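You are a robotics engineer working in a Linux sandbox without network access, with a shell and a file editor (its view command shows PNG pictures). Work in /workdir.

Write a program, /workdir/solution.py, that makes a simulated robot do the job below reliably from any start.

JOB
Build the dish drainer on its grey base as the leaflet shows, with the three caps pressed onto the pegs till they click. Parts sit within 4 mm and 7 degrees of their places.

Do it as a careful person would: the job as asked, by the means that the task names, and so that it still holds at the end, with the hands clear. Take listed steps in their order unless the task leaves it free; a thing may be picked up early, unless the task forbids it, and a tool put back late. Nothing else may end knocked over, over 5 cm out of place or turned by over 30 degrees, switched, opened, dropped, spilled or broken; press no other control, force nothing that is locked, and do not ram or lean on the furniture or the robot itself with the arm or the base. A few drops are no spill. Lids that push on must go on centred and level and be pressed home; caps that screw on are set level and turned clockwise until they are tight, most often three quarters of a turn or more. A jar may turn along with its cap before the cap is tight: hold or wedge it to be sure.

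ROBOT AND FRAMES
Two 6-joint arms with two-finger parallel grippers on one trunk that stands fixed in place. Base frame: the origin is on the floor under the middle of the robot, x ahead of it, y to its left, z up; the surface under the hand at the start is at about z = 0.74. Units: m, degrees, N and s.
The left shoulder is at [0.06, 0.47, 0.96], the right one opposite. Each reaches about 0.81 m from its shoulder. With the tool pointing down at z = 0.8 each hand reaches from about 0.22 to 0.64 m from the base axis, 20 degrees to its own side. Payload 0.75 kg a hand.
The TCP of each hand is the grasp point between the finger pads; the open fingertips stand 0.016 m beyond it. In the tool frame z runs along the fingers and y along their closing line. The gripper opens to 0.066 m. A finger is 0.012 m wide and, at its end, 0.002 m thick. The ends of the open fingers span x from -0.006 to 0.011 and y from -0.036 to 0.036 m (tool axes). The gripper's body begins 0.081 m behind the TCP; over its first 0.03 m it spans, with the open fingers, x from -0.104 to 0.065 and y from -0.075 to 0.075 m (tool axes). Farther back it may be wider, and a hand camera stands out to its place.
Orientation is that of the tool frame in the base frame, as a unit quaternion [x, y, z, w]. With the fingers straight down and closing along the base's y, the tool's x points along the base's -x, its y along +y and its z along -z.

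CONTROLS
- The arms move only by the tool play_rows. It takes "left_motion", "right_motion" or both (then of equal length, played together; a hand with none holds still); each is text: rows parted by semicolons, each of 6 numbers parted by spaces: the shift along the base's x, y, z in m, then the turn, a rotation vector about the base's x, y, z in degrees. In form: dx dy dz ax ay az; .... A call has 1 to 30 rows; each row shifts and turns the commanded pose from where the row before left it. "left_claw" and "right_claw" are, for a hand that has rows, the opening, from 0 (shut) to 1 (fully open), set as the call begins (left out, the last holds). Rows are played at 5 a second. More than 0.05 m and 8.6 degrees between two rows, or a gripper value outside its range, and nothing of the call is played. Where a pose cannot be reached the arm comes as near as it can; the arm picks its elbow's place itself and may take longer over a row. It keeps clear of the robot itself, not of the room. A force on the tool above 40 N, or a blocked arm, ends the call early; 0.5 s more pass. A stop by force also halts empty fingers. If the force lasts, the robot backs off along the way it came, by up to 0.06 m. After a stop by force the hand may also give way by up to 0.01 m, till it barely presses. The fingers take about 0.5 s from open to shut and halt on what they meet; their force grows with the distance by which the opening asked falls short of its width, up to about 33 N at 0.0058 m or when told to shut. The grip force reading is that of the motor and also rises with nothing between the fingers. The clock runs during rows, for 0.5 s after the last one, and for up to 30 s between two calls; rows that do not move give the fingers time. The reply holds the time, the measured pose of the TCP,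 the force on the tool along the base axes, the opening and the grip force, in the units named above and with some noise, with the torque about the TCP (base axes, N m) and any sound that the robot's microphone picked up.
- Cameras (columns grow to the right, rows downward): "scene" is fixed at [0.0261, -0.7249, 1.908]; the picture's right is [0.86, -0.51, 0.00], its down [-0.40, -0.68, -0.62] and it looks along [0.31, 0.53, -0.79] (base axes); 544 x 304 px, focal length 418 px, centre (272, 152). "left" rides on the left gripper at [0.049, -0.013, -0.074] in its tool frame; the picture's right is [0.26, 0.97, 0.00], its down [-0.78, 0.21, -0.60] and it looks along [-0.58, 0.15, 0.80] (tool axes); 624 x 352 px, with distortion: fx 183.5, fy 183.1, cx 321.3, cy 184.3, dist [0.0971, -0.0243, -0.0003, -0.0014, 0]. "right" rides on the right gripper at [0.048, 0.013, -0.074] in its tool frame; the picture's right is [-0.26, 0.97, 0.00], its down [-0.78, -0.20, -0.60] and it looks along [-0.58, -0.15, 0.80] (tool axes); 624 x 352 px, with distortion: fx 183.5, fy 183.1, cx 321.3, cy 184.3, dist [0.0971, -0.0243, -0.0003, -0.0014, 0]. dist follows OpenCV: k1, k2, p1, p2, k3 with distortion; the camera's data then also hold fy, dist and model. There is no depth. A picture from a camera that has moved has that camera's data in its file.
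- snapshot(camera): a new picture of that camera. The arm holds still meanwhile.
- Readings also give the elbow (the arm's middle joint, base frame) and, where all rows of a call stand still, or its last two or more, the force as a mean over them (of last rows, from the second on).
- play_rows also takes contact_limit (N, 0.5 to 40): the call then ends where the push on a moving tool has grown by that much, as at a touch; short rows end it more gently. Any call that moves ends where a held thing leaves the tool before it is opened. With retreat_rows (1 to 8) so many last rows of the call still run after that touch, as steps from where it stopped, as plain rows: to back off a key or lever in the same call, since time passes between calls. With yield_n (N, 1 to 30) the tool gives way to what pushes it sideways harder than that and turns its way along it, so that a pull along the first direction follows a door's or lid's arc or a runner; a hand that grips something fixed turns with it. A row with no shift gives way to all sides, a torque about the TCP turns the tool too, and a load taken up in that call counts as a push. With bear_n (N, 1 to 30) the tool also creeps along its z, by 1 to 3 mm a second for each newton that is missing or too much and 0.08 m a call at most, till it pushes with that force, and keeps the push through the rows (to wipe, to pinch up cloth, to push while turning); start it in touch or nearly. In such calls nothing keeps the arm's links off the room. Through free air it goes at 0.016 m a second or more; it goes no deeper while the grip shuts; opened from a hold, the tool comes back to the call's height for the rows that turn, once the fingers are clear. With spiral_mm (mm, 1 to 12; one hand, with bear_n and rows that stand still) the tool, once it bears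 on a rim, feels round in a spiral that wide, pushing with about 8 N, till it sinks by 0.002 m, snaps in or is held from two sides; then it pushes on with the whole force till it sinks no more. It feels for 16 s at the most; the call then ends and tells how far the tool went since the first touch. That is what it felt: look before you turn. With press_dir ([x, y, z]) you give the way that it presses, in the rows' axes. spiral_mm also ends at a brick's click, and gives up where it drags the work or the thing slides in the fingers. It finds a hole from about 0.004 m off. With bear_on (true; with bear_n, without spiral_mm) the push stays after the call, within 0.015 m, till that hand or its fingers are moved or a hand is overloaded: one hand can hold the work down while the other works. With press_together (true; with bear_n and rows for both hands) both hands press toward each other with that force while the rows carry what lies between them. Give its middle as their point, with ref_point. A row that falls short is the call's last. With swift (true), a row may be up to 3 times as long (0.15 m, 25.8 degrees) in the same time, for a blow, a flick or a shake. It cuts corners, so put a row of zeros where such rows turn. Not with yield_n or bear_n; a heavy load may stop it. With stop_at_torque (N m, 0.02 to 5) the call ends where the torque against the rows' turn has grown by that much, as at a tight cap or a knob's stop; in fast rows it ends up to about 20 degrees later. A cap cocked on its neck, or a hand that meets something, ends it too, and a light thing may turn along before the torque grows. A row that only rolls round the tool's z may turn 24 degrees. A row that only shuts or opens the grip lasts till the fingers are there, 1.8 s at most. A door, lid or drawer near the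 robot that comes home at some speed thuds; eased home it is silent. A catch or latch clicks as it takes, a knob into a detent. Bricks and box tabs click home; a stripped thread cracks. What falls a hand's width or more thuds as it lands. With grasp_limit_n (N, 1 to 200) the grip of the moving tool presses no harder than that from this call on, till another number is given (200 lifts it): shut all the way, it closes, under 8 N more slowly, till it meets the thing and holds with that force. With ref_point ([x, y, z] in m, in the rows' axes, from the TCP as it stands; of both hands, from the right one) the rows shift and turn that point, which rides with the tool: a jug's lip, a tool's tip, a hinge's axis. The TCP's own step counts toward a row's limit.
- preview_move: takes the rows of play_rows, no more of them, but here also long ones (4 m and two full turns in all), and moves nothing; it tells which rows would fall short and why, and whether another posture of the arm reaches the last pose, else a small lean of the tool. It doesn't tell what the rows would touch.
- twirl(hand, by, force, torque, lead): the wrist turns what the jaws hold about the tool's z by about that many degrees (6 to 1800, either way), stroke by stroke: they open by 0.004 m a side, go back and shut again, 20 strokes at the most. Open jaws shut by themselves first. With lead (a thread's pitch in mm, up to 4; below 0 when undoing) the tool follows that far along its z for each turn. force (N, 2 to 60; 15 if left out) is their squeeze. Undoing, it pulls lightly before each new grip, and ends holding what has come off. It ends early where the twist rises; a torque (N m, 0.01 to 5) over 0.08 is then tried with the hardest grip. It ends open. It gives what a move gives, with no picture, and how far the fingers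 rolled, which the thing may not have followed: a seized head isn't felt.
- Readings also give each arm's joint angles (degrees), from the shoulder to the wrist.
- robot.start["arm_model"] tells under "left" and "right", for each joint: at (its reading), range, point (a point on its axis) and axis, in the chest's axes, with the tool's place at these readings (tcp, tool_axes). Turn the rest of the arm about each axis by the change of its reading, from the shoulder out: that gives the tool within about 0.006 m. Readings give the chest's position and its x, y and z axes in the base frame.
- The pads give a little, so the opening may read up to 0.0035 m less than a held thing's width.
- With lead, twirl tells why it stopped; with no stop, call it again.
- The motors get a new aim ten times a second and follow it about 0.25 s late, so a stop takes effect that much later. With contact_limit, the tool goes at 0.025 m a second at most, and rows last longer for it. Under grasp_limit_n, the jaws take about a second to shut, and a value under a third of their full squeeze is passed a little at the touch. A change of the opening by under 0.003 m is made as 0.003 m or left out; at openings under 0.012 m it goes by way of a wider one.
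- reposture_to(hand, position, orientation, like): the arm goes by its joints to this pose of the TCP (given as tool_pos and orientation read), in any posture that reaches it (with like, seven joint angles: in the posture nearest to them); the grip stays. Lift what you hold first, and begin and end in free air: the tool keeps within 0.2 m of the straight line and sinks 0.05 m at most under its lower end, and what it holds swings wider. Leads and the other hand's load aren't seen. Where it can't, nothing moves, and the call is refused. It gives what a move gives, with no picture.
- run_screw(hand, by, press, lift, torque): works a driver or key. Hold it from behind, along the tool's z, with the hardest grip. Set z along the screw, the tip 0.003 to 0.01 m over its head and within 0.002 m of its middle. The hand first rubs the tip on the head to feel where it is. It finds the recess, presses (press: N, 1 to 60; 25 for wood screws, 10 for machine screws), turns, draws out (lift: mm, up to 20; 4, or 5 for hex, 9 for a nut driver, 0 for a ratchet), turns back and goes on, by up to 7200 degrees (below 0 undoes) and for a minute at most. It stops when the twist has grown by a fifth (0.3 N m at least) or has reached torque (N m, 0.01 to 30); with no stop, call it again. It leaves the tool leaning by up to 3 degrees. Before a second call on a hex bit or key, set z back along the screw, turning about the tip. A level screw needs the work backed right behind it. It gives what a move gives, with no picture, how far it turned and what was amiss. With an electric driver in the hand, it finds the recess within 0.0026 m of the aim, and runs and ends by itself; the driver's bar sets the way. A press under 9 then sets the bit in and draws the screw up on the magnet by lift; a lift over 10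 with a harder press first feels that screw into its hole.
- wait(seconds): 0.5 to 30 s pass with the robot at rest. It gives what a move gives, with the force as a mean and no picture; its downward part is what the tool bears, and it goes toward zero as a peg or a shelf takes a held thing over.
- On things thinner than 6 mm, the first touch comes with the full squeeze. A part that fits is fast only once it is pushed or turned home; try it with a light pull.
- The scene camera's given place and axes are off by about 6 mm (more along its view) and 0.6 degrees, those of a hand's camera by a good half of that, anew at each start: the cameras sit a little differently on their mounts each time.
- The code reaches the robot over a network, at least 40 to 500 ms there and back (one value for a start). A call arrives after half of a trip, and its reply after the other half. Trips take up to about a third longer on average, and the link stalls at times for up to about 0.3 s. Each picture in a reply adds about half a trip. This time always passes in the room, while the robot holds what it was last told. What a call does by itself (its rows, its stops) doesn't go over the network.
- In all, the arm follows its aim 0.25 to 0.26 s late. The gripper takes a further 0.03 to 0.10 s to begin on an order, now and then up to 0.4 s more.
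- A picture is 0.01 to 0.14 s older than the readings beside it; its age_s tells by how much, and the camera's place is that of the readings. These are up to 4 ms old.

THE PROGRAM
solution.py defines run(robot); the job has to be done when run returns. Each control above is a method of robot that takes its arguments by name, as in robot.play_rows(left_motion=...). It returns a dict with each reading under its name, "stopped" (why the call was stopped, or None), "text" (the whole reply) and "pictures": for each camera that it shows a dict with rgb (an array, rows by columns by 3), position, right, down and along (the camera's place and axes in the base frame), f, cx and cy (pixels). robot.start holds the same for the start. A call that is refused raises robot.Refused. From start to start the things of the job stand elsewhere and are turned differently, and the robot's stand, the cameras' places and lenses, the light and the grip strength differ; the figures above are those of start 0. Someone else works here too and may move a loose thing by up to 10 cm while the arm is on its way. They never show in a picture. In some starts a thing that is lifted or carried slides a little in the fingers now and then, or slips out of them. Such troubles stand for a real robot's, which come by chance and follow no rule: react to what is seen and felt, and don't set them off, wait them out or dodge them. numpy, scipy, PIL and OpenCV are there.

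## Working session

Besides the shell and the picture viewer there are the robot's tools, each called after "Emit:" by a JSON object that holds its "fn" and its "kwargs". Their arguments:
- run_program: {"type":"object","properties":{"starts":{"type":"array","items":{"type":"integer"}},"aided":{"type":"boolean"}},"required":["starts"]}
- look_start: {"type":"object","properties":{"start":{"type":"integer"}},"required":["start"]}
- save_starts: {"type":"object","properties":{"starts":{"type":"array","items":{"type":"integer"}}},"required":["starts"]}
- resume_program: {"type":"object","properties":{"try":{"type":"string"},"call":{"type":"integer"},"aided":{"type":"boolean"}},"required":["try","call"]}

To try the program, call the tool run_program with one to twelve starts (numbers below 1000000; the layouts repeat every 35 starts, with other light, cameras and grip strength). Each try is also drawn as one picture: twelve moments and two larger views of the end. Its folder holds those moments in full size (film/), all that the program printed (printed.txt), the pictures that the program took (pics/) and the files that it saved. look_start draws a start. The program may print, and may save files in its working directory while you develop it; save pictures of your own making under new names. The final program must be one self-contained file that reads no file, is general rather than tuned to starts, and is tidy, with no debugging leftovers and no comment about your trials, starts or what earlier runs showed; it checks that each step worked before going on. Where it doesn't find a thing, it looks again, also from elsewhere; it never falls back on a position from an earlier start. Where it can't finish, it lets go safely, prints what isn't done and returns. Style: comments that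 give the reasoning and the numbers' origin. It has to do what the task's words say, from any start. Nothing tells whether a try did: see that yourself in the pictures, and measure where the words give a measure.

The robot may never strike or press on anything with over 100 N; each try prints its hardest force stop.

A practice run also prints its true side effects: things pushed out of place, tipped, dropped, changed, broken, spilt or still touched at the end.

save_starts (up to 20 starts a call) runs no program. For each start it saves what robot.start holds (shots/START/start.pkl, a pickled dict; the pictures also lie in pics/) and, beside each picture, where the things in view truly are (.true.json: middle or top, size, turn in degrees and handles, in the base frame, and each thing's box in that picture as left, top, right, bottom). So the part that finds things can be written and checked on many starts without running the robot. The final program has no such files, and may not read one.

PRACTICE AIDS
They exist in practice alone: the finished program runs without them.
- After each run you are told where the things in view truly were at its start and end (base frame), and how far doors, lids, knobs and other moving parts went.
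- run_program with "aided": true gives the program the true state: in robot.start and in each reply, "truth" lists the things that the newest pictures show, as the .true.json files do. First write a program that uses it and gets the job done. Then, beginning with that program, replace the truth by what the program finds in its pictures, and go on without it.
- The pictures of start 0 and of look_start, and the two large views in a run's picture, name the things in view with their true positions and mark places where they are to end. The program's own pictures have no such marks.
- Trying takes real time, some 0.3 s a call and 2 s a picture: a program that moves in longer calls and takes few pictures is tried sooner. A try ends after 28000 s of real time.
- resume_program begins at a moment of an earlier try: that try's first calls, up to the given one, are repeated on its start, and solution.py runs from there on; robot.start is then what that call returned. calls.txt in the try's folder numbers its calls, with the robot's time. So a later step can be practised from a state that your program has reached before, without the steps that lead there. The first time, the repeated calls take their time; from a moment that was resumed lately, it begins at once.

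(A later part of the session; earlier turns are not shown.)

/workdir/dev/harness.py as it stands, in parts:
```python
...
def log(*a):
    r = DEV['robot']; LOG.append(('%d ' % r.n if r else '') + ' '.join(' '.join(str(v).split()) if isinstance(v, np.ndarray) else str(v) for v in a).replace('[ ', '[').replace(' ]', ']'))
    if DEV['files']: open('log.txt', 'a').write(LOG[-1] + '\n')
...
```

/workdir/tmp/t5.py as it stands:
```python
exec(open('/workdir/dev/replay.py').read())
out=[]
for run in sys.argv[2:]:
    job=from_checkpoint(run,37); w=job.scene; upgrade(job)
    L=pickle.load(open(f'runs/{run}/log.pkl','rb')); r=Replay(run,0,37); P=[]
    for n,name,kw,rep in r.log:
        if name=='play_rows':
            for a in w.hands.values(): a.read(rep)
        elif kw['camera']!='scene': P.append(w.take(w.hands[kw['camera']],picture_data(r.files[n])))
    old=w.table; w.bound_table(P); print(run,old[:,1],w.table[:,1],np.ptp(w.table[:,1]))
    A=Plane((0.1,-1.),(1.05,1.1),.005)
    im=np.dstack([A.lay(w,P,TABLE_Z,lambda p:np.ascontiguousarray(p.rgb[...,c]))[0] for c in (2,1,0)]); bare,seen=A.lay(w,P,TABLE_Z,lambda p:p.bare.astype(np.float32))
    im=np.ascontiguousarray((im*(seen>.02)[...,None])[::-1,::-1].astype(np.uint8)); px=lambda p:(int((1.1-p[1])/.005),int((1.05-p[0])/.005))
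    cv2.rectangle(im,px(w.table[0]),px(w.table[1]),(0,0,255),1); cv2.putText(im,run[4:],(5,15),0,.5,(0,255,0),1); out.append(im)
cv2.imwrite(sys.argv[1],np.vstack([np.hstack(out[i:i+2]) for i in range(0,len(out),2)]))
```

Emit:
{"fn": "run_program", "kwargs": {"starts": [56,57,58,59,60,61,62,63,64,65,66,67], "aided": true}}

```text
start 56: the program ran to its end; ended at 492 s after 326 calls; force stops 0; side effects: none; picture: runs/036_start56/film.png
truly, at the start (base frame, m): drainer base middle [0.508, -0.009, 0.75], turned 91.0 degrees; notched bearer middle [0.486, 0.356, 0.753], turned -86.0 degrees; notched bearer middle [0.415, 0.498, 0.753], turned 163.0 degrees; hoop rail middle [0.463, 0.197, 0.754], turned 0.0 degrees; hoop rail middle [0.456, 0.249, 0.754], turned 4.0 degrees; peg rail middle [0.546, 0.313, 0.761], turned 0.0 degrees; plate hoop middle [0.602, -0.252, 0.794], turned -90.0 degrees; plate hoop middle [0.603, -0.296, 0.794], turned -90.0 degrees; plate hoop middle [0.603, -0.34, 0.794], turned -90.0 degrees; plate hoop middle [0.603, -0.384, 0.794], turned -90.0 degrees; plate hoop middle [0.603, -0.428, 0.794], turned -90.0 degrees; glass peg middle [0.509, -0.274, 0.8], turned -90.0 degrees; glass peg middle [0.51, -0.34, 0.8], turned -90.0 degrees; glass peg middle [0.51, -0.406, 0.8], turned -90.0 degrees; cutlery cup middle [0.382, -0.492, 0.785], turned -131.0 degrees; peg cap middle [0.386, -0.31, 0.749], turned 121.0 degrees
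truly, at the end (base frame, m): drainer base middle [0.393, -0.04, 0.75], turned 90.0 degrees; notched bearer middle [0.394, 0.08, 0.759], turned -90.0 degrees; notched bearer middle [0.394, -0.16, 0.759], turned -90.0 degrees; hoop rail middle [0.394, -0.04, 0.771], turned -90.0 degrees; hoop rail middle [0.318, -0.04, 0.771], turned -90.0 degrees; peg rail middle [0.515, -0.005, 0.783], turned -61.0 degrees; plate hoop middle [0.601, -0.256, 0.794], turned -90.0 degrees; plate hoop middle [0.601, -0.3, 0.794], turned -90.0 degrees; plate hoop middle [0.601, -0.344, 0.794], turned -90.0 degrees; plate hoop middle [0.601, -0.388, 0.794], turned -90.0 degrees; plate hoop middle [0.6, -0.432, 0.794], turned -90.0 degrees; glass peg middle [0.508, -0.277, 0.8], turned -90.0 degrees; glass peg middle [0.508, -0.343, 0.8], turned -90.0 degrees; glass peg middle [0.507, -0.409, 0.8], turned -90.0 degrees; cutlery cup middle [0.382, -0.492, 0.785], turned -131.0 degrees; peg cap middle [0.386, -0.31, 0.749], turned 121.0 degrees
Trouble: the peg rail has slipped out
Trouble: the peg rail is not where it was
Giving up: no way to the seat of a peg rail. Not in place: peg rail, hoop, hoop, hoop, hoop, hoop, peg, peg, peg, cap, cap, cap, cup.
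326 JUDGE BAD br1.0 br1.0 hl1.0 hl1.0 pl59.7 hp274.7 hp296.5 hp323.0 hp352.9 hp384.9 pg217.8 pg282.6 pg347.8 cp357.7 cp288.6 calls 326 t 491.6 cpu 136

start 57: the program ran to its end; ended at 1029 s after 749 calls; force stops 0; side effects: none; picture: runs/036_start57/film.png
truly, at the start (base frame, m): drainer base middle [0.412, -0.081, 0.75], turned -89.0 degrees; notched bearer middle [0.482, 0.33, 0.753], turned -85.0 degrees; notched bearer middle [0.326, 0.381, 0.753], turned -92.0 degrees; hoop rail middle [0.425, 0.141, 0.754], turned 1.0 degrees; hoop rail middle [0.407, 0.233, 0.754], turned -166.0 degrees; peg rail middle [0.443, 0.442, 0.761], turned 175.0 degrees; plate hoop middle [0.564, -0.326, 0.794], turned -95.0 degrees; plate hoop middle [0.56, -0.37, 0.794], turned -95.0 degrees; plate hoop middle [0.556, -0.413, 0.794], turned -95.0 degrees; plate hoop middle [0.552, -0.457, 0.794], turned -95.0 degrees; plate hoop middle [0.548, -0.501, 0.794], turned -95.0 degrees; glass peg middle [0.469, -0.339, 0.8], turned -95.0 degrees; glass peg middle [0.463, -0.405, 0.8], turned -95.0 degrees; glass peg middle [0.457, -0.471, 0.8], turned -95.0 degrees; cutlery cup middle [0.37, -0.374, 0.785], turned -41.0 degrees; peg cap middle [0.354, -0.446, 0.749], turned -142.0 degrees
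truly, at the end (base frame, m): drainer base middle [0.38, -0.085, 0.75], turned -89.0 degrees; notched bearer middle [0.383, -0.205, 0.759], turned 92.0 degrees; notched bearer middle [0.378, 0.035, 0.759], turned 92.0 degrees; hoop rail middle [0.381, -0.085, 0.771], turned -89.0 degrees; hoop rail middle [0.305, -0.088, 0.771], turned 91.0 degrees; peg rail middle [0.457, -0.083, 0.778], turned -89.0 degrees; plate hoop middle [0.34, 0.01, 0.817], turned -88.0 degrees; plate hoop middle [0.343, -0.087, 0.817], turned -88.0 degrees; plate hoop middle [0.344, -0.135, 0.817], turned -88.0 degrees; plate hoop middle [0.342, -0.038, 0.817], turned -88.0 degrees; plate hoop middle [0.346, -0.183, 0.817], turned -88.0 degrees; glass peg middle [0.454, 0.013, 0.823], turned 2.0 degrees; glass peg middle [0.456, -0.047, 0.823], turned 0.0 degrees; glass peg middle [0.457, -0.107, 0.823], turned 1.0 degrees; cutlery cup middle [0.46, -0.191, 0.829], turned 170.0 degrees; peg cap middle [0.454, 0.013, 0.875], turned 162.0 degrees
The drainer is built.
749 JUDGE ok br0.9 br0.1 hl1.0 hl1.9 pl1.2 hp0.5 hp1.7 hp1.8 hp0.9 hp2.7 pg0.8 pg0.9 pg0.9 cp2.2 cp0.8 calls 749 t 1028.6 cpu 136

start 58: the program ran to its end; ended at 1289 s after 1027 calls; force stops 0; side effects: none; picture: runs/036_start58/film.png
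truly, at the start (base frame, m): drainer base middle [0.623, 0.098, 0.75], turned -90.0 degrees; notched bearer middle [0.57, 0.505, 0.753], turned -90.0 degrees; notched bearer middle [0.599, 0.553, 0.753], turned 92.0 degrees; hoop rail middle [0.621, 0.33, 0.754], turned 1.0 degrees; hoop rail middle [0.439, 0.142, 0.754], turned -92.0 degrees; peg rail middle [0.576, 0.435, 0.761], turned 10.0 degrees; plate hoop middle [0.642, -0.114, 0.794], turned -90.0 degrees; plate hoop middle [0.642, -0.158, 0.794], turned -90.0 degrees; plate hoop middle [0.642, -0.202, 0.794], turned -90.0 degrees; plate hoop middle [0.642, -0.246, 0.794], turned -90.0 degrees; plate hoop middle [0.642, -0.29, 0.794], turned -90.0 degrees; glass peg middle [0.549, -0.136, 0.8], turned -90.0 degrees; glass peg middle [0.549, -0.202, 0.8], turned -90.0 degrees; glass peg middle [0.549, -0.268, 0.8], turned -90.0 degrees; cutlery cup middle [0.427, -0.205, 0.785], turned 96.0 degrees; peg cap middle [0.47, -0.094, 0.749], turned -17.0 degrees
truly, at the end (base frame, m): drainer base middle [0.452, 0.107, 0.75], turned -90.0 degrees; notched bearer middle [0.451, 0.227, 0.759], turned -89.0 degrees; notched bearer middle [0.454, -0.013, 0.759], turned 91.0 degrees; hoop rail middle [0.453, 0.107, 0.771], turned -89.0 degrees; hoop rail middle [0.377, 0.106, 0.771], turned -89.0 degrees; peg rail middle [0.529, 0.108, 0.778], turned -89.0 degrees; plate hoop middle [0.416, 0.01, 0.817], turned -90.0 degrees; plate hoop middle [0.416, 0.059, 0.817], turned -90.0 degrees; plate hoop middle [0.415, 0.106, 0.817], turned -90.0 degrees; plate hoop middle [0.414, 0.2, 0.817], turned -90.0 degrees; plate hoop middle [0.415, 0.154, 0.817], turned -90.0 degrees; glass peg middle [0.529, 0.084,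 0.823], turned -5.0 degrees; glass peg middle [0.529, 0.144, 0.823], turned -62.0 degrees; glass peg middle [0.528, 0.204, 0.823], turned 14.0 degrees; cutlery cup middle [0.53, 0.0, 0.829], turned 53.0 degrees; peg cap middle [0.528, 0.204, 0.875], turned -14.0 degrees
The drainer is built.
1027 JUDGE ok br1.0 br2.0 hl1.0 hl1.4 pl1.4 hp2.2 hp2.0 hp1.4 hp3.0 hp1.4 pg1.4 pg1.4 pg1.0 cp2.2 cp1.0 calls 1027 t 1289.2 cpu 205

start 59: the program ran to its end; ended at 987 s after 825 calls; force stops 0; side effects: none; picture: runs/036_start59/film.png
truly, at the start (base frame, m): drainer base middle [0.539, -0.063, 0.75], turned -88.0 degrees; notched bearer middle [0.485, 0.434, 0.753], turned 66.0 degrees; notched bearer middle [0.592, 0.335, 0.753], turned -100.0 degrees; hoop rail middle [0.553, 0.146, 0.754], turned 1.0 degrees; hoop rail middle [0.525, 0.2, 0.754], turned 4.0 degrees; peg rail middle [0.521, 0.273, 0.761], turned -2.0 degrees; plate hoop middle [0.646, -0.335, 0.794], turned -114.0 degrees; plate hoop middle [0.629, -0.375, 0.794], turned -114.0 degrees; plate hoop middle [0.611, -0.415, 0.794], turned -114.0 degrees; plate hoop middle [0.593, -0.455, 0.794], turned -114.0 degrees; plate hoop middle [0.575, -0.495, 0.794], turned -114.0 degrees; glass peg middle [0.553, -0.317, 0.8], turned -114.0 degrees; glass peg middle [0.526, -0.377, 0.8], turned -114.0 degrees; glass peg middle [0.499, -0.438, 0.8], turned -114.0 degrees; cutlery cup middle [0.367, -0.289, 0.785], turned 68.0 degrees; peg cap middle [0.426, -0.401, 0.749], turned -95.0 degrees
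truly, at the end (base frame, m): drainer base middle [0.426, -0.069, 0.75], turned -89.0 degrees; notched bearer middle [0.425, 0.051, 0.759], turned 91.0 degrees; notched bearer middle [0.429, -0.189, 0.759], turned -89.0 degrees; hoop rail middle [0.427, -0.069, 0.771], turned -89.0 degrees; hoop rail middle [0.351, -0.071, 0.771], turned -89.0 degrees; peg rail middle [0.503, -0.067, 0.778], turned -89.0 degrees; plate hoop middle [0.39, -0.117, 0.817], turned -89.0 degrees; plate hoop middle [0.391, -0.164, 0.817], turned -89.0 degrees; plate hoop middle [0.388, 0.024, 0.817], turned -89.0 degrees; plate hoop middle [0.388, -0.022, 0.817], turned -89.0 degrees; plate hoop middle [0.389, -0.069, 0.817], turned -89.0 degrees; glass peg middle [0.501, 0.029, 0.823], turned -149.0 degrees; glass peg middle [0.504, -0.091, 0.823], turned -148.0 degrees; glass peg middle [0.503, -0.031, 0.823], turned -134.0 degrees; cutlery cup middle [0.505, -0.175, 0.829], turned -5.0 degrees; peg cap middle [0.502, -0.031, 0.875], turned -139.0 degrees
The drainer is built.
825 JUDGE ok br1.1 br0.9 hl1.0 hl1.2 pl1.2 hp1.3 hp2.1 hp2.9 hp0.9 hp1.2 pg1.0 pg1.7 pg1.8 cp1.3 cp0.9 calls 825 t 986.5 cpu 154

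start 60: the program ran to its end; ended at 1256 s after 1012 calls; force stops 0; side effects: none; picture: runs/036_start60/film.png
truly, at the start (base frame, m): drainer base middle [0.559, 0.135, 0.75], turned -86.0 degrees; notched bearer middle [0.486, 0.505, 0.753], turned -85.0 degrees; notched bearer middle [0.534, 0.619, 0.753], turned -111.0 degrees; hoop rail middle [0.538, 0.342, 0.754], turned -2.0 degrees; hoop rail middle [0.566, 0.391, 0.754], turned -2.0 degrees; peg rail middle [0.626, 0.443, 0.761], turned 0.0 degrees; plate hoop middle [0.614, -0.09, 0.794], turned -89.0 degrees; plate hoop middle [0.615, -0.134, 0.794], turned -89.0 degrees; plate hoop middle [0.616, -0.178, 0.794], turned -89.0 degrees; plate hoop middle [0.617, -0.222, 0.794], turned -89.0 degrees; plate hoop middle [0.618, -0.266, 0.794], turned -89.0 degrees; glass peg middle [0.521, -0.114, 0.8], turned -89.0 degrees; glass peg middle [0.523, -0.18, 0.8], turned -89.0 degrees; glass peg middle [0.525, -0.246, 0.8], turned -89.0 degrees; cutlery cup middle [0.448, -0.352, 0.785], turned 79.0 degrees; peg cap middle [0.379, 0.184, 0.749], turned -4.0 degrees
truly, at the end (base frame, m): drainer base middle [0.43, 0.117, 0.75], turned -84.0 degrees; notched bearer middle [0.419, 0.236, 0.759], turned -85.0 degrees; notched bearer middle [0.441, -0.003, 0.759], turned -85.0 degrees; hoop rail middle [0.355, 0.11, 0.771], turned -85.0 degrees; hoop rail middle [0.43, 0.117, 0.771], turned -85.0 degrees; peg rail middle [0.506, 0.124, 0.778], turned -84.0 degrees; plate hoop middle [0.401, 0.018, 0.817], turned -84.0 degrees; plate hoop middle [0.397, 0.067, 0.817], turned -85.0 degrees; plate hoop middle [0.384, 0.209, 0.817], turned -85.0 degrees; plate hoop middle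 [0.393, 0.112, 0.817], turned -84.0 degrees; plate hoop middle [0.388, 0.163, 0.817], turned -84.0 degrees; glass peg middle [0.502, 0.16, 0.823], turned -5.0 degrees; glass peg middle [0.496, 0.219, 0.823], turned -56.0 degrees; glass peg middle [0.508, 0.1, 0.823], turned 6.0 degrees; cutlery cup middle [0.516, 0.016, 0.829], turned 40.0 degrees; peg cap middle [0.502, 0.16, 0.875], turned -44.0 degrees
The drainer is built.
1012 JUDGE ok br1.6 br1.7 hl1.1 hl0.0 pl1.0 hp1.3 hp1.7 hp1.9 hp1.3 hp2.4 pg0.8 pg1.5 pg1.1 cp1.8 cp0.8 calls 1012 t 1255.9 cpu 155

start 61: the program ran to its end; ended at 1216 s after 1122 calls; force stops 0; side effects: none; picture: runs/036_start61/film.png
truly, at the start (base frame, m): drainer base middle [0.417, 0.069, 0.75], turned -4.0 degrees; notched bearer middle [0.483, 0.249, 0.753], turned -90.0 degrees; notched bearer middle [0.42, 0.588, 0.753], turned -128.0 degrees; hoop rail middle [0.416, 0.295, 0.754], turned 1.0 degrees; hoop rail middle [0.425, 0.35, 0.754], turned -2.0 degrees; peg rail middle [0.448, 0.398, 0.761], turned -1.0 degrees; plate hoop middle [0.512, -0.131, 0.794], turned -91.0 degrees; plate hoop middle [0.511, -0.175, 0.794], turned -91.0 degrees; plate hoop middle [0.51, -0.219, 0.794], turned -91.0 degrees; plate hoop middle [0.509, -0.263, 0.794], turned -91.0 degrees; plate hoop middle [0.508, -0.307, 0.794], turned -91.0 degrees; glass peg middle [0.418, -0.151, 0.8], turned -91.0 degrees; glass peg middle [0.417, -0.217, 0.8], turned -91.0 degrees; glass peg middle [0.416, -0.283, 0.8], turned -91.0 degrees; cutlery cup middle [0.264, -0.215, 0.785], turned -25.0 degrees; peg cap middle [0.357, -0.097, 0.749], turned 123.0 degrees
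truly, at the end (base frame, m): drainer base middle [0.395, 0.045, 0.75], turned -5.0 degrees; notched bearer middle [0.276, 0.056, 0.759], turned 175.0 degrees; notched bearer middle [0.515, 0.034, 0.759], turned -5.0 degrees; hoop rail middle [0.395, 0.045, 0.771], turned -5.0 degrees; hoop rail middle [0.402, 0.121, 0.771], turned -5.0 degrees; peg rail middle [0.389, -0.03, 0.778], turned 175.0 degrees; plate hoop middle [0.495, 0.075, 0.817], turned -5.0 degrees; plate hoop middle [0.399, 0.084, 0.817], turned -5.0 degrees; plate hoop middle [0.447, 0.079, 0.817], turned -5.0 degrees; plate hoop middle [0.351, 0.088, 0.817], turned -6.0 degrees; plate hoop middle [0.302, 0.092, 0.817], turned -5.0 degrees; glass peg middle [0.484, -0.039, 0.823], turned -35.0 degrees; glass peg middle [0.365, -0.028, 0.823], turned -125.0 degrees; glass peg middle [0.424, -0.034, 0.823], turned -104.0 degrees; cutlery cup middle [0.281, -0.021, 0.829], turned -60.0 degrees; peg cap middle [0.424, -0.034, 0.875], turned 45.0 degrees
Trouble: the hoop does not go in
Trouble: the hoop does not go in
The drainer is built.
1122 JUDGE ok br0.8 br0.7 hl0.0 hl0.5 pl0.9 hp1.2 hp1.3 hp0.9 hp1.1 hp1.0 pg0.1 pg0.8 pg0.3 cp0.4 cp0.3 calls 1122 t 1216.0 cpu 157

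start 62: the program ran to its end; ended at 1087 s after 625 calls; force stops 0; side effects: none; picture: runs/036_start62/film.png
truly, at the start (base frame, m): drainer base middle [0.444, 0.142, 0.75], turned -88.0 degrees; notched bearer middle [0.37, 0.648, 0.753], turned 75.0 degrees; notched bearer middle [0.429, 0.583, 0.753], turned -91.0 degrees; hoop rail middle [0.425, 0.34, 0.754], turned 0.0 degrees; hoop rail middle [0.425, 0.416, 0.754], turned 0.0 degrees; peg rail middle [0.495, 0.499, 0.761], turned -175.0 degrees; plate hoop middle [0.477, -0.092, 0.794], turned -93.0 degrees; plate hoop middle [0.474, -0.136, 0.794], turned -93.0 degrees; plate hoop middle [0.471, -0.18, 0.794], turned -93.0 degrees; plate hoop middle [0.469, -0.224, 0.794], turned -93.0 degrees; plate hoop middle [0.466, -0.268, 0.794], turned -93.0 degrees; glass peg middle [0.383, -0.109, 0.8], turned -93.0 degrees; glass peg middle [0.379, -0.175, 0.8], turned -93.0 degrees; glass peg middle [0.375, -0.24, 0.8], turned -93.0 degrees; cutlery cup middle [0.352, -0.372, 0.785], turned 88.0 degrees; peg cap middle [0.266, 0.042, 0.749], turned -87.0 degrees
truly, at the end (base frame, m): drainer base middle [0.368, 0.119, 0.75], turned -87.0 degrees; notched bearer middle [0.374, -0.001, 0.759], turned -87.0 degrees; notched bearer middle [0.362, 0.239, 0.759], turned -87.0 degrees; hoop rail middle [0.292, 0.115, 0.771], turned -87.0 degrees; hoop rail middle [0.368, 0.119, 0.771], turned -87.0 degrees; peg rail middle [0.444, 0.122, 0.778], turned -87.0 degrees; plate hoop middle [0.326, 0.211, 0.817], turned 93.0 degrees; plate hoop middle [0.474, -0.137, 0.794], turned -94.0 degrees; plate hoop middle [0.471, -0.181, 0.794], turned -94.0 degrees; plate hoop middle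 [0.468, -0.225, 0.794], turned -94.0 degrees; plate hoop middle [0.328, 0.165, 0.817], turned -87.0 degrees; glass peg middle [0.382, -0.109, 0.8], turned -94.0 degrees; glass peg middle [0.378, -0.175, 0.8], turned -94.0 degrees; glass peg middle [0.374, -0.241, 0.8], turned -94.0 degrees; cutlery cup middle [0.352, -0.372, 0.785], turned 88.0 degrees; peg cap middle [0.432, 0.697, 0.749], turned -42.0 degrees
Trouble: the tray is not where it was
Trouble: the tray is not where it was
Trouble: the tray is not where it was
Trouble: the tray is not where it was
Trouble: the tray is not where it was
Trouble: out of reach
Trouble: out of reach
Trouble: out of reach
Trouble: out of reach
Giving up: not found: peg. Not in place: hoop, hoop, hoop, peg, peg, peg, cap, cap, cap, cup.
625 JUDGE BAD br0.3 br0.3 hl0.1 hl0.0 pl1.0 hp2.1 hp211.7 hp244.7 hp280.7 hp0.5 pg218.6 pg283.1 pg348.1 cp401.8 cp494.5 calls 625 t 1086.5 cpu 168

start 63: the program ran to its end; ended at 827 s after 716 calls; force stops 0; side effects: none; picture: runs/036_start63/film.png
truly, at the start (base frame, m): drainer base middle [0.414, -0.009, 0.75], turned -6.0 degrees; notched bearer middle [0.447, 0.517, 0.753], turned 103.0 degrees; notched bearer middle [0.32, 0.412, 0.753], turned 79.0 degrees; hoop rail middle [0.444, 0.168, 0.754], turned -4.0 degrees; hoop rail middle [0.407, 0.234, 0.754], turned 5.0 degrees; peg rail middle [0.476, 0.319, 0.761], turned 7.0 degrees; plate hoop middle [0.563, -0.223, 0.794], turned -100.0 degrees; plate hoop middle [0.555, -0.267, 0.794], turned -100.0 degrees; plate hoop middle [0.548, -0.31, 0.794], turned -100.0 degrees; plate hoop middle [0.54, -0.353, 0.794], turned -100.0 degrees; plate hoop middle [0.532, -0.397, 0.794], turned -100.0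 degrees; glass peg middle [0.468, -0.229, 0.8], turned -100.0 degrees; glass peg middle [0.456, -0.294, 0.8], turned -100.0 degrees; glass peg middle [0.445, -0.359, 0.8], turned -100.0 degrees; cutlery cup middle [0.312, -0.366, 0.785], turned -32.0 degrees; peg cap middle [0.278, -0.227, 0.749], turned 164.0 degrees
truly, at the end (base frame, m): drainer base middle [0.394, -0.033, 0.75], turned -6.0 degrees; notched bearer middle [0.514, -0.046, 0.759], turned -6.0 degrees; notched bearer middle [0.275, -0.022, 0.759], turned 174.0 degrees; hoop rail middle [0.395, -0.034, 0.771], turned -6.0 degrees; hoop rail middle [0.403, 0.042, 0.771], turned -6.0 degrees; peg rail middle [0.387, -0.11, 0.778], turned 174.0 degrees; plate hoop middle [0.303, 0.014, 0.817], turned -6.0 degrees; plate hoop middle [0.399, 0.004, 0.817], turned -6.0 degrees; plate hoop middle [0.495, -0.005, 0.817], turned -6.0 degrees; plate hoop middle [0.447, 0.0, 0.817], turned -6.0 degrees; plate hoop middle [0.351, 0.009, 0.817], turned -6.0 degrees; glass peg middle [0.483, -0.119, 0.823], turned -170.0 degrees; glass peg middle [0.364, -0.108, 0.823], turned -141.0 degrees; glass peg middle [0.423, -0.113, 0.823], turned -109.0 degrees; cutlery cup middle [0.28, -0.099, 0.829], turned 7.0 degrees; peg cap middle [0.423, -0.113, 0.875], turned 82.0 degrees
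The drainer is built.
716 JUDGE ok br0.8 br1.6 hl1.4 hl1.2 pl1.7 hp1.0 hp1.3 hp1.6 hp1.3 hp1.1 pg1.5 pg2.6 pg1.3 cp2.2 cp1.3 calls 716 t 826.6 cpu 128

start 64: the program ran to its end; ended at 1082 s after 825 calls; force stops 0; side effects: none; picture: runs/036_start64/film.png
truly, at the start (base frame, m): drainer base middle [0.429, 0.061, 0.75], turned 89.0 degrees; notched bearer middle [0.356, 0.584, 0.753], turned -85.0 degrees; notched bearer middle [0.367, 0.515, 0.753], turned -83.0 degrees; hoop rail middle [0.417, 0.303, 0.754], turned -2.0 degrees; hoop rail middle [0.409, 0.359, 0.754], turned -1.0 degrees; peg rail middle [0.437, 0.448, 0.761], turned -4.0 degrees; plate hoop middle [0.535, -0.179, 0.794], turned -92.0 degrees; plate hoop middle [0.534, -0.223, 0.794], turned -92.0 degrees; plate hoop middle [0.532, -0.267, 0.794], turned -92.0 degrees; plate hoop middle [0.53, -0.311, 0.794], turned -92.0 degrees; plate hoop middle [0.528, -0.355, 0.794], turned -92.0 degrees; glass peg middle [0.442, -0.198, 0.8], turned -92.0 degrees; glass peg middle [0.439, -0.264, 0.8], turned -92.0 degrees; glass peg middle [0.436, -0.33, 0.8], turned -92.0 degrees; cutlery cup middle [0.339, -0.377, 0.785], turned 9.0 degrees; peg cap middle [0.358, -0.216, 0.749], turned -19.0 degrees
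truly, at the end (base frame, m): drainer base middle [0.389, 0.041, 0.75], turned 90.0 degrees; notched bearer middle [0.389, -0.078, 0.759], turned 90.0 degrees; notched bearer middle [0.39, 0.162, 0.759], turned -90.0 degrees; hoop rail middle [0.39, 0.041, 0.771], turned -90.0 degrees; hoop rail middle [0.314, 0.042, 0.771], turned -90.0 degrees; peg rail middle [0.466, 0.042, 0.778], turned -90.0 degrees; plate hoop middle [0.352, 0.042, 0.817], turned -90.0 degrees; plate hoop middle [0.351, -0.004, 0.817], turned -91.0 degrees; plate hoop middle [0.352, -0.053, 0.817], turned -91.0 degrees; plate hoop middle [0.352, 0.09, 0.817], turned -91.0 degrees; plate hoop middle [0.352, 0.138, 0.817], turned -91.0 degrees; glass peg middle [0.466, 0.138, 0.823], turned 30.0 degrees; glass peg middle [0.466, 0.078, 0.823], turned 14.0 degrees; glass peg middle [0.466, 0.018, 0.823], turned -1.0 degrees; cutlery cup middle [0.466, -0.066, 0.829], turned 114.0 degrees; peg cap middle [0.466, 0.138, 0.875], turned -19.0 degrees
The drainer is built.
825 JUDGE ok br1.0 br1.4 hl1.0 hl1.4 pl1.4 hp1.4 hp3.0 hp2.2 hp1.4 hp1.4 pg1.4 pg1.4 pg1.4 cp1.4 cp1.4 calls 825 t 1081.4 cpu 171

start 65: the program ran to its end; ended at 1198 s after 920 calls; force stops 0; side effects: none; picture: runs/036_start65/film.png
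truly, at the start (base frame, m): drainer base middle [0.543, 0.126, 0.75], turned -84.0 degrees; notched bearer middle [0.491, 0.503, 0.753], turned 90.0 degrees; notched bearer middle [0.643, 0.563, 0.753], turned 79.0 degrees; hoop rail middle [0.513, 0.335, 0.754], turned -2.0 degrees; hoop rail middle [0.493, 0.407, 0.754], turned -1.0 degrees; peg rail middle [0.525, 0.45, 0.761], turned 0.0 degrees; plate hoop middle [0.652, -0.11, 0.794], turned -91.0 degrees; plate hoop middle [0.652, -0.154, 0.794], turned -91.0 degrees; plate hoop middle [0.651, -0.198, 0.794], turned -91.0 degrees; plate hoop middle [0.651, -0.242, 0.794], turned -91.0 degrees; plate hoop middle [0.65, -0.286, 0.794], turned -91.0 degrees; glass peg middle [0.559, -0.13, 0.8], turned -91.0 degrees; glass peg middle [0.558, -0.196, 0.8], turned -91.0 degrees; glass peg middle [0.557, -0.262, 0.8], turned -91.0 degrees; cutlery cup middle [0.441, -0.405, 0.785], turned 150.0 degrees; peg cap middle [0.373, 0.176, 0.749], turned 127.0 degrees
truly, at the end (base frame, m): drainer base middle [0.399, 0.077, 0.75], turned -84.0 degrees; notched bearer middle [0.386, 0.196, 0.759], turned 96.0 degrees; notched bearer middle [0.413, -0.042, 0.759], turned 96.0 degrees; hoop rail middle [0.4, 0.077, 0.771], turned -84.0 degrees; hoop rail middle [0.324, 0.068, 0.771], turned -84.0 degrees; peg rail middle [0.475, 0.086, 0.778], turned -84.0 degrees; plate hoop middle [0.367, 0.025, 0.817], turned -84.0 degrees; plate hoop middle [0.372, -0.023, 0.817], turned -84.0 degrees; plate hoop middle [0.362, 0.075, 0.817], turned -84.0 degrees; plate hoop middle [0.357, 0.122, 0.817], turned -84.0 degrees; plate hoop middle [0.352, 0.168, 0.817], turned -83.0 degrees; glass peg middle [0.464, 0.181, 0.823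], turned -80.0 degrees; glass peg middle [0.471, 0.122, 0.823], turned -11.0 degrees; glass peg middle [0.477, 0.062, 0.823], turned -11.0 degrees; cutlery cup middle [0.487, -0.022, 0.829], turned -100.0 degrees; peg cap middle [0.471, 0.122, 0.875], turned -78.0 degrees
The drainer is built.
920 JUDGE ok br0.6 br1.5 hl1.0 hl1.2 pl1.1 hp0.8 hp0.9 hp2.1 hp1.5 hp1.0 pg0.8 pg1.3 pg0.9 cp1.2 cp1.3 calls 920 t 1198.1 cpu 177

start 66: the program ran to its end; ended at 1140 s after 845 calls; force stops 0; side effects: none; picture: runs/036_start66/film.png
truly, at the start (base frame, m): drainer base middle [0.528, -0.016, 0.75], turned 89.0 degrees; notched bearer middle [0.461, 0.351, 0.753], turned -91.0 degrees; notched bearer middle [0.668, 0.481, 0.753], turned -154.0 degrees; hoop rail middle [0.503, 0.195, 0.754], turned 4.0 degrees; hoop rail middle [0.529, 0.246, 0.754], turned 0.0 degrees; peg rail middle [0.51, 0.309, 0.761], turned 1.0 degrees; plate hoop middle [0.61, -0.247, 0.794], turned -90.0 degrees; plate hoop middle [0.61, -0.291, 0.794], turned -90.0 degrees; plate hoop middle [0.61, -0.335, 0.794], turned -90.0 degrees; plate hoop middle [0.61, -0.379, 0.794], turned -90.0 degrees; plate hoop middle [0.61, -0.423, 0.794], turned -90.0 degrees; glass peg middle [0.517, -0.269, 0.8], turned -90.0 degrees; glass peg middle [0.517, -0.335, 0.8], turned -90.0 degrees; glass peg middle [0.517, -0.401, 0.8], turned -90.0 degrees; cutlery cup middle [0.582, -0.509, 0.785], turned 170.0 degrees; peg cap middle [0.361, -0.344, 0.749], turned 59.0 degrees
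truly, at the end (base frame, m): drainer base middle [0.399, -0.044, 0.75], turned 89.0 degrees; notched bearer middle [0.397, -0.164, 0.758], turned 88.0 degrees; notched bearer middle [0.402, 0.076, 0.76], turned -92.0 degrees; hoop rail middle [0.399, -0.045, 0.771], turned -91.0 degrees; hoop rail middle [0.323, -0.042, 0.77], turned -91.0 degrees; peg rail middle [0.475, -0.047, 0.779], turned -91.0 degrees; plate hoop middle [0.36, -0.093, 0.816], turned -92.0 degrees; plate hoop middle [0.359, -0.14, 0.816], turned -92.0 degrees; plate hoop middle [0.361, -0.046, 0.817], turned -92.0 degrees; plate hoop middle [0.362, 0.002, 0.817], turned -92.0 degrees; plate hoop middle [0.363, 0.052, 0.818], turned -92.0 degrees; glass peg middle [0.477, 0.048, 0.824], turned 27.0 degrees; glass peg middle [0.476, -0.012, 0.824], turned -1.0 degrees; glass peg middle [0.474, -0.071, 0.824], turned -121.0 degrees; cutlery cup middle [0.473, -0.155, 0.829], turned -146.0 degrees; peg cap middle [0.475, -0.012, 0.876], turned 180.0 degrees
The drainer is built.
845 JUDGE BAD br0.1 br2.2 hl1.4 hl0.7 pl2.6 hp2.0 hp0.8 hp2.8 hp2.8 hp2.1 pg4.0 pg4.0 pg2.7 cp2.6 cp4.1 calls 845 t 1140.0 cpu 148

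start 67: the program ran to its end; ended at 944 s after 817 calls; force stops 0; side effects: none; picture: runs/036_start67/film.png
truly, at the start (base frame, m): drainer base middle [0.372, 0.12, 0.75], turned -4.0 degrees; notched bearer middle [0.304, 0.472, 0.753], turned -91.0 degrees; notched bearer middle [0.501, 0.551, 0.753], turned -65.0 degrees; hoop rail middle [0.389, 0.287, 0.754], turned 1.0 degrees; hoop rail middle [0.389, 0.343, 0.754], turned 1.0 degrees; peg rail middle [0.385, 0.402, 0.761], turned 1.0 degrees; plate hoop middle [0.375, -0.076, 0.794], turned -68.0 degrees; plate hoop middle [0.391, -0.117, 0.794], turned -68.0 degrees; plate hoop middle [0.407, -0.158, 0.794], turned -68.0 degrees; plate hoop middle [0.423, -0.199, 0.794], turned -68.0 degrees; plate hoop middle [0.44, -0.24, 0.794], turned -68.0 degrees; glass peg middle [0.296, -0.131, 0.8], turned -68.0 degrees; glass peg middle [0.321, -0.193, 0.8], turned -68.0 degrees; glass peg middle [0.345, -0.254, 0.8], turned -68.0 degrees; cutlery cup middle [0.562, -0.376, 0.785], turned -96.0 degrees; peg cap middle [0.22, -0.099, 0.749], turned -88.0 degrees
truly, at the end (base frame, m): drainer base middle [0.369, 0.105, 0.75], turned -3.0 degrees; notched bearer middle [0.489, 0.099, 0.759], turned -3.0 degrees; notched bearer middle [0.25, 0.112, 0.759], turned 177.0 degrees; hoop rail middle [0.369, 0.105, 0.771], turned -3.0 degrees; hoop rail middle [0.373, 0.181, 0.771], turned -3.0 degrees; peg rail middle [0.366, 0.029, 0.778], turned 177.0 degrees; plate hoop middle [0.467, 0.137, 0.817], turned -3.0 degrees; plate hoop middle [0.419, 0.14, 0.817], turned -3.0 degrees; plate hoop middle [0.371, 0.143, 0.817], turned -3.0 degrees; plate hoop middle [0.325,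 0.146, 0.817], turned -3.0 degrees; plate hoop middle [0.276, 0.148, 0.817], turned -3.0 degrees; glass peg middle [0.462, 0.024, 0.823], turned -31.0 degrees; glass peg middle [0.402, 0.027, 0.823], turned 12.0 degrees; glass peg middle [0.341, 0.031, 0.823], turned -122.0 degrees; cutlery cup middle [0.258, 0.035, 0.829], turned -70.0 degrees; peg cap middle [0.341, 0.031, 0.875], turned 105.0 degrees
Trouble: the hoop rail is not where it was
Trouble: the hoop rail is not where it was
Trouble: stopped in row 3 (left hand): the held thing left the tool; the commanded pose is now the measured one
The drainer is built.
817 JUDGE ok br0.3 br1.1 hl0.0 hl0.1 pl1.0 hp0.9 hp0.4 hp0.1 hp2.0 hp0.9 pg1.1 pg1.1 pg0.6 cp0.9 cp0.6 calls 817 t 943.8 cpu 124
```

```bash
cd /workdir; grep -n "PICK left peg rail" runs/036_start56/log.txt | head -1; awk '/PICK left peg rail/{f=1} f' runs/036_start56/log.txt | cut -c1-190 | head -70
```

```text
171:267 PICK left peg rail [0.547 0.301 0.74] reach 0.416 lean 12 q456 9 32 -30
267 PICK left peg rail [0.547 0.301 0.74] reach 0.416 lean 12 q456 9 32 -30
271    see [-0.1 -0.1 0.1] peg rail [0. -0. 0. -0. 0. -0.] 49/0.92 c0.97 T(1 -12 1 y-1.0 t0) tray T(-4 -10 0 y-1.0 t0)
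276    see [0.1 -0. 0.1] peg rail [-0. -0. 0. 0. 0. -0.] 38/0.81 c0.99 T(1 -12 1 y-1.0 t0) tray T(-4 -10 0 y-1.0 t0)
281    see [0. 0. 0.] peg rail [-0. 0. 0. -0. 0. 0.] 54/0.78 c0.98 T(1 -12 1 y-1.0 t0) tray T(-4 -10 0 y-1.0 t0)
283   shut 0.0218 [0.2 0.1 0.2 -0.2 -0.2 -0.]
285    see [-0. -0. -0.] peg rail [0.2 0.2 0.2 0.1 -0.1 -0.] 50/0.81 c0.97 T(2 -12 0 y-0.8 t0) tray T(-4 -10 0 y-1.0 t0)
285 PLACE left peg rail [0.465 -0.051 0.757] reach 0.582 lean 12 q456 -9 67 48
287 TROUBLE the peg rail has slipped out
287 CK trouble t 407.6
289 SEARCH close ('peg rail', array([0.496, -0.027,  0.798]))
302    CARRIER holder 16 of 56 -> 48 [3.2 -2.5 0. 0. 0. -0.7]
302    see [0.1 0.3 -0.5] tray T(-4 -10 0 y-0.9 t0)
302    see [-0.1 -0.1 0.1] tray T(-4 -11 0 y-0.9 t0)
302    CARRIER tray 19 of 49 -> 21 [-0.2 1.8 -0. -0. -0. 0.6]
302    see [-0. 0. -0.] tray T(-4 -11 0 y-0.9 t0)
302    see [-0.1 0. -0.1] tray T(-3 -11 0 y-1.0 t0)
302 CK search t None
302 confirm peg rail [0.465 -0.052  0.76]: 67 0.07 colour 0.28
302 confirm peg rail [0.504 0.032 0.74]: 90 0.27 colour 0.79
302 confirm peg rail [0.558 -0.07   0.74]: 74 0.22 colour 0.52
302 clues [(0.72, [0.481, 0.052, 0.78]), (0.7, [0.49, 0.056, 0.757]), (0.7, [0.51, 0.013, 0.755])]
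302 confirm peg rail [0.49  0.054 0.756]: 104 0.40 colour 0.88
302 confirm peg rail [0.49  0.054 0.756]: 100 0.41 colour 0.88
302 confirm peg rail [0.495 0.058 0.777]: 119 0.32 colour 0.86
302 confirm peg rail [0.495 0.059 0.777]: 119 0.30 colour 0.86
302 confirm peg rail [0.476 0.051 0.785]: 118 0.38 colour 0.89
302 confirm peg rail [0.476 0.052 0.785]: 117 0.37 colour 0.88
302 confirm peg rail [0.472 0.048 0.764]: 119 0.19 colour 0.88
302 confirm peg rail [0.472 0.048 0.764]: 118 0.19 colour 0.88
302 confirm peg rail [0.491 0.006 0.763]: 114 0.32 colour 0.81
302 confirm peg rail [0.491 0.007 0.763]: 117 0.32 colour 0.81
302 confirm peg rail [0.497 0.011 0.784]: 100 0.40 colour 0.82
302 confirm peg rail [0.496 0.011 0.784]: 123 0.31 colour 0.83
302 confirm peg rail [0.514 0.018 0.775]: 123 0.25 colour 0.74
302 confirm peg rail [0.514 0.018 0.775]: 129 0.26 colour 0.74
302 holes [[[0.23, -0.06]]]
302   found peg rail [0.49 0.054 0.756] False up 0.93
302 CK peg rail t None
302 route peg rail 12.9
302 PICK left peg rail [0.49 0.054 0.756] reach 0.543 lean 26 q456 22 43 5
307    see [-0.1 -0. 0.] peg rail [-0.3 -0. 0.5 0.1 0.3 0.1] 31/0.33 c0.97 T(-32 57 -6 y-6.5 t1) tray T(-3 -10 0 y-0.9 t0)
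312    see [-0.1 0.2 -0.1] peg rail [0. 0.2 -0.3 0.5 -0.1 -0.] 43/0.30 c0.98 T(-32 57 -6 y-6.5 t1) tray T(-3 -10 0 y-0.9 t0)
312    WIDE [40.78 0.56] [-4.9 0. 7.9 2.2 -8.2 0.3]
312 TROUBLE the peg rail is not where it was
312 CK trouble t None
313 SEARCH close ('peg rail', array([0.489, 0.048, 0.764]))
322    see [0.2 0. -0.1] tray T(-3 -10 0 y-1.0 t0)
322    see [0. -0. 0.1] tray T(-3 -10 0 y-1.0 t0)
322    CARRIER tray 44 of 94 -> 50 [-0.4 0.5 -0. 0. 0. -0.]
322    see [-0. 0. -0.] tray T(-3 -10 0 y-1.0 t0)
322    see [0. 0.1 0.1] tray T(-3 -10 0 y-1.0 t0) ODD tray 27/0.32 c12952/0.63
322 CK search t None
322 confirm peg rail [0.511 -0.016  0.74]: 83 0.39 colour 0.82
322 confirm peg rail [0.547 -0.073  0.74]: 65 0.22 colour 0.73
322 clues [(0.58, [0.51, -0.018, 0.78]), (0.58, [0.511, -0.018, 0.783]), (0.08, [0.388, -0.093, 0.837])]
322 confirm peg rail [0.511 -0.018  0.784]: 92 0.49 colour 0.92
322 confirm peg rail [0.511 -0.018  0.784]: 91 0.51 colour 0.91
322 confirm peg rail [0.5   -0.02   0.764]: 103 0.31 colour 0.89
322 confirm peg rail [0.5   -0.021  0.764]: 94 0.30 colour 0.88
322 confirm peg rail [0.525 -0.009  0.771]: 108 0.43 colour 0.88
322 confirm peg rail [0.525 -0.009  0.771]: 110 0.43 colour 0.87
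322 holes [[[-0.01, 0.0]]]
322   found peg rail [0.511 -0.018 0.784] False up -0.95
322 CK peg rail t None
322 route peg rail 300.0
322 GIVEUP no way to the seat of a peg rail
326 JUDGE BAD br1.0 br1.0 hl1.0 hl1.0 pl59.7 hp274.7 hp296.5 hp323.0 hp352.9 hp384.9 pg217.8 pg282.6 pg347.8 cp357.7 cp288.6 calls 326 t 491.6 cpu 136
```

```bash
cd /workdir; python3 - <<'E'
import cv2,glob,numpy as np,pickle
fs=sorted(glob.glob('runs/036_start56/v03*.jpg'))[-6:]; print(fs)
ims=[cv2.resize(cv2.imread(f),(624,352),interpolation=cv2.INTER_AREA) for f in fs]
cv2.imwrite('tmp/o.png',np.vstack([np.hstack(ims[i:i+2]) for i in (2,4)]))
L=pickle.load(open('runs/036_start56/log.pkl','rb'))
for n,name,kw,r in L:
    if 285<=n<=289: print(n,name,r.get('left_tool_pos'),r.get('left_finger_gap'),r['stopped'], len(kw.get('left_motion','').split(';')))
print([t for t in L[-8][3].get('truth',[]) if t['name']=='peg rail'], [[t for t in l[3].get('truth',[]) if t['name']=='peg rail'] for l in L if l[0]==322])
E
grep -h "slipped\|left the tool" runs/036*/log.txt runs/033*/log.txt| grep TROUBLE | cut -c1-100; grep -B3 -A22 "TROUBLE stopped" runs/036_start67/log.txt | cut -c1-150
```

```text
['runs/036_start56/v0307.jpg', 'runs/036_start56/v0312.jpg', 'runs/036_start56/v0316.jpg', 'runs/036_start56/v0318.jpg', 'runs/036_start56/v0320.jpg', 'runs/036_start56/v0322.jpg']
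285 snapshot None None None 1
286 play_rows [0.4796, 0.3146, 0.8059] 0.0218 None 2
287 play_rows [0.4942, 0.0487, 0.8197] 0.0281 None 13
288 play_rows [0.4658, 0.0213, 0.8203] 0.0361 None 3
289 play_rows [0.4813, 0.0387, 0.862] 0.0361 None 4
[{'name': 'peg rail', 'centre': [0.515, -0.005, 0.783], 'size': [0.3, 0.022, 0.043], 'yaw': -61.0, 'tilt': 20, 'foot_top_z': [0.742, 0.823]}] [[{'name': 'peg rail', 'centre': [0.515, -0.005, 0.783], 'size': [0.3, 0.022, 0.043], 'yaw': -61.0, 'tilt': 20, 'foot_top_z': [0.742, 0.823]}]]
287 TROUBLE the peg rail has slipped out
191 TROUBLE stopped in row 3 (left hand): the held thing left the tool; the commanded pose is now th
104 TROUBLE stopped in row 7 (right hand): the held thing left the tool; the commanded pose is now t
140 TROUBLE stopped in row 7 (left hand): the held thing left the tool; the commanded pose is now th
190 TROUBLE the hoop rail is not where it was
190 CK trouble t None
191   !! stopped in row 3 (left hand): the held thing left the tool; the commanded pose is now the measured one
191 TROUBLE stopped in row 3 (left hand): the held thing left the tool; the commanded pose is now the measured one
191 CK trouble t 253.5
192 SEARCH close ('hoop rail', array([0.357, 0.307, 0.74]))
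201    see [0.1 -0.2 -0.1] tray T(-1 -0 0 y-0.4 t0)
201    see [-0. 0.1 -0.1] tray T(-1 -0 0 y-0.4 t0)
201    see [0. 0. 0.] tray T(-1 -0 0 y-0.4 t0)
201    see [0.1 -0.1 -0.] tray T(-1 -0 0 y-0.4 t0)
201 CK search t None
201 confirm hoop rail [0.348 0.299 0.74]: 84 0.79 colour 0.98
201 holes [[[0.28, 0.28]]]
201   found hoop rail [0.348 0.299 0.74] False up 1.00
201 CK hoop rail t None
201 route hoop rail 1.0
201 PICK left hoop rail [0.39 0.342 0.74] reach 0.403 lean 15 q456 -6 55 -15
203    see [-0.1 -0.3 0.1] hoop rail [-0. -0.1 0. -0. -0. 0.] 51/1.00 c1.00 T(1 -1 0 y-0.5 t0) tray T(-1 -0 0 y-0.4 t0)
208    see [-0.3 0.2 -0.2] hoop rail [0. 0. 0. 0. -0. -0.] 55/0.97 c1.00 T(1 -1 0 y-0.5 t0) tray T(-1 -0 0 y-0.4 t0)
210    see [0. -0.1 0.2] hoop rail [-0. 0. 0. -0. -0. -0.] 46/0.94 c1.00 T(1 -1 0 y-0.5 t0) tray T(-1 -0 0 y-0.4 t0)
215   shut 0.0217 [0.5 -2.6 -0.5 0.4 -0.4 0.1]
217    see [-0. -0.1 -0.1] hoop rail [0.3 0.2 0.2 0. 0.2 -0.1] 50/0.87 c1.00 T(1 -1 1 y-0.1 t1) tray T(-1 -0 0 y-0.4 t0)
217 PLACE left hoop rail [0.373 0.18 0.757] reach 0.468 lean 15 q456 -10 64 -30
220    see [0.1 0. -0.4] hoop rail [0. -0. 0.1 -0. 0.1 -0.] 49/0.91 c1.00 T(-0 -1 0 y-0.3 t1) tray T(-1 -0 0 y-0.4 t0)
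222    see [-0.3 -0. 0.3] hoop rail [0. -0. 0. -0. 0. 0.] 50/0.91 c1.00 T(-0 -1 0 y0.0 t-1) tray T(-1 -0 0 y-0.4 t0)
225   plunge [0.6 0.1 17.2] 0.7 0 [0. 0.6 10.6] F [-6. 4.9 1.] sd [0.3 0.2] 
```

View /workdir/tmp/o.png

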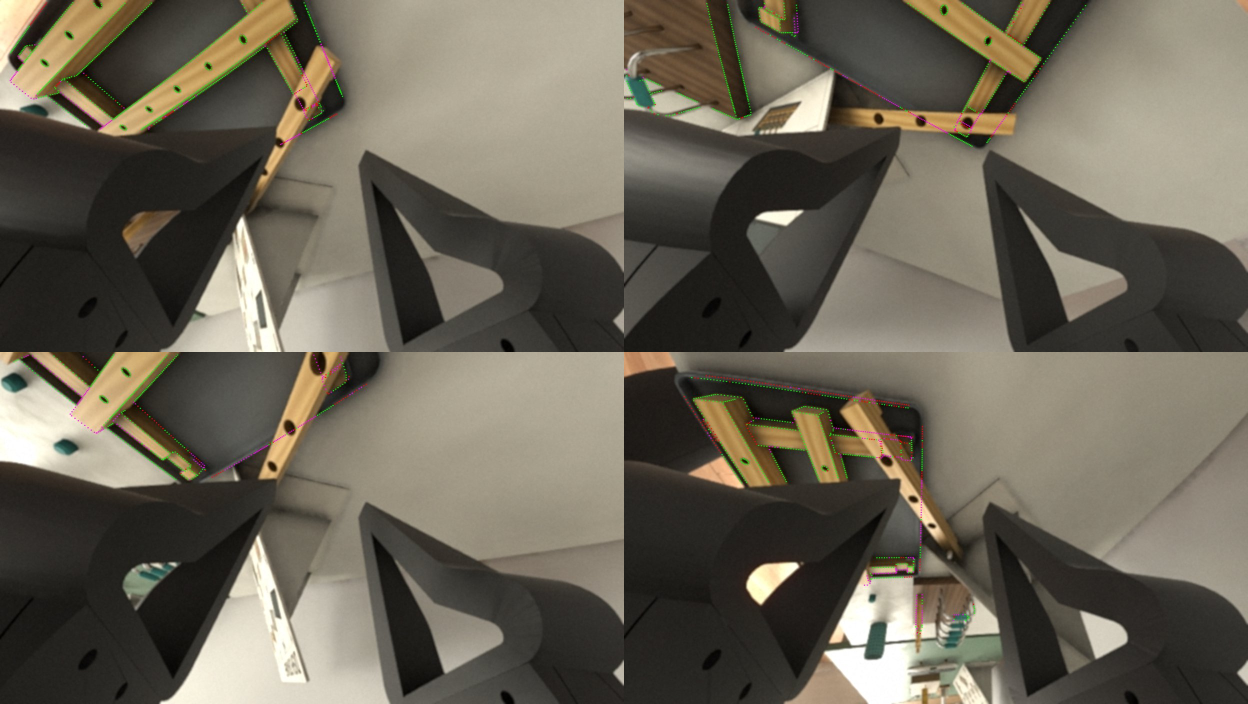

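```bash
cd /workdir; ls runs/036_start56/film | tr '\n' ' '; cd tmp; export OMP_NUM_THREADS=1; python3 t5.py /workdir/tmp/oa.png 036_start{56,57,58,59,60,61,62,63,64,65,66,67} >/dev/null; cd ..;python3 - <<'E'
import cv2,glob,numpy as np
fs=sorted(glob.glob('runs/036_start56/film/*'))
ims=[cv2.resize(cv2.imread(f),(420,280),interpolation=cv2.INTER_AREA) for f in (fs[0],fs[-4])]
cv2.imwrite('tmp/o.png',np.vstack([np.hstack(ims),cv2.imread('tmp/oa.png')]))
E
```

```text
00_0s.png 01_23s.png 02_42s.png 03_98s.png 04_125s.png 05_158s.png 06_192s.png 07_238s.png 08_295s.png 09_368s.png 10_434s.png 11_492s.png 
```

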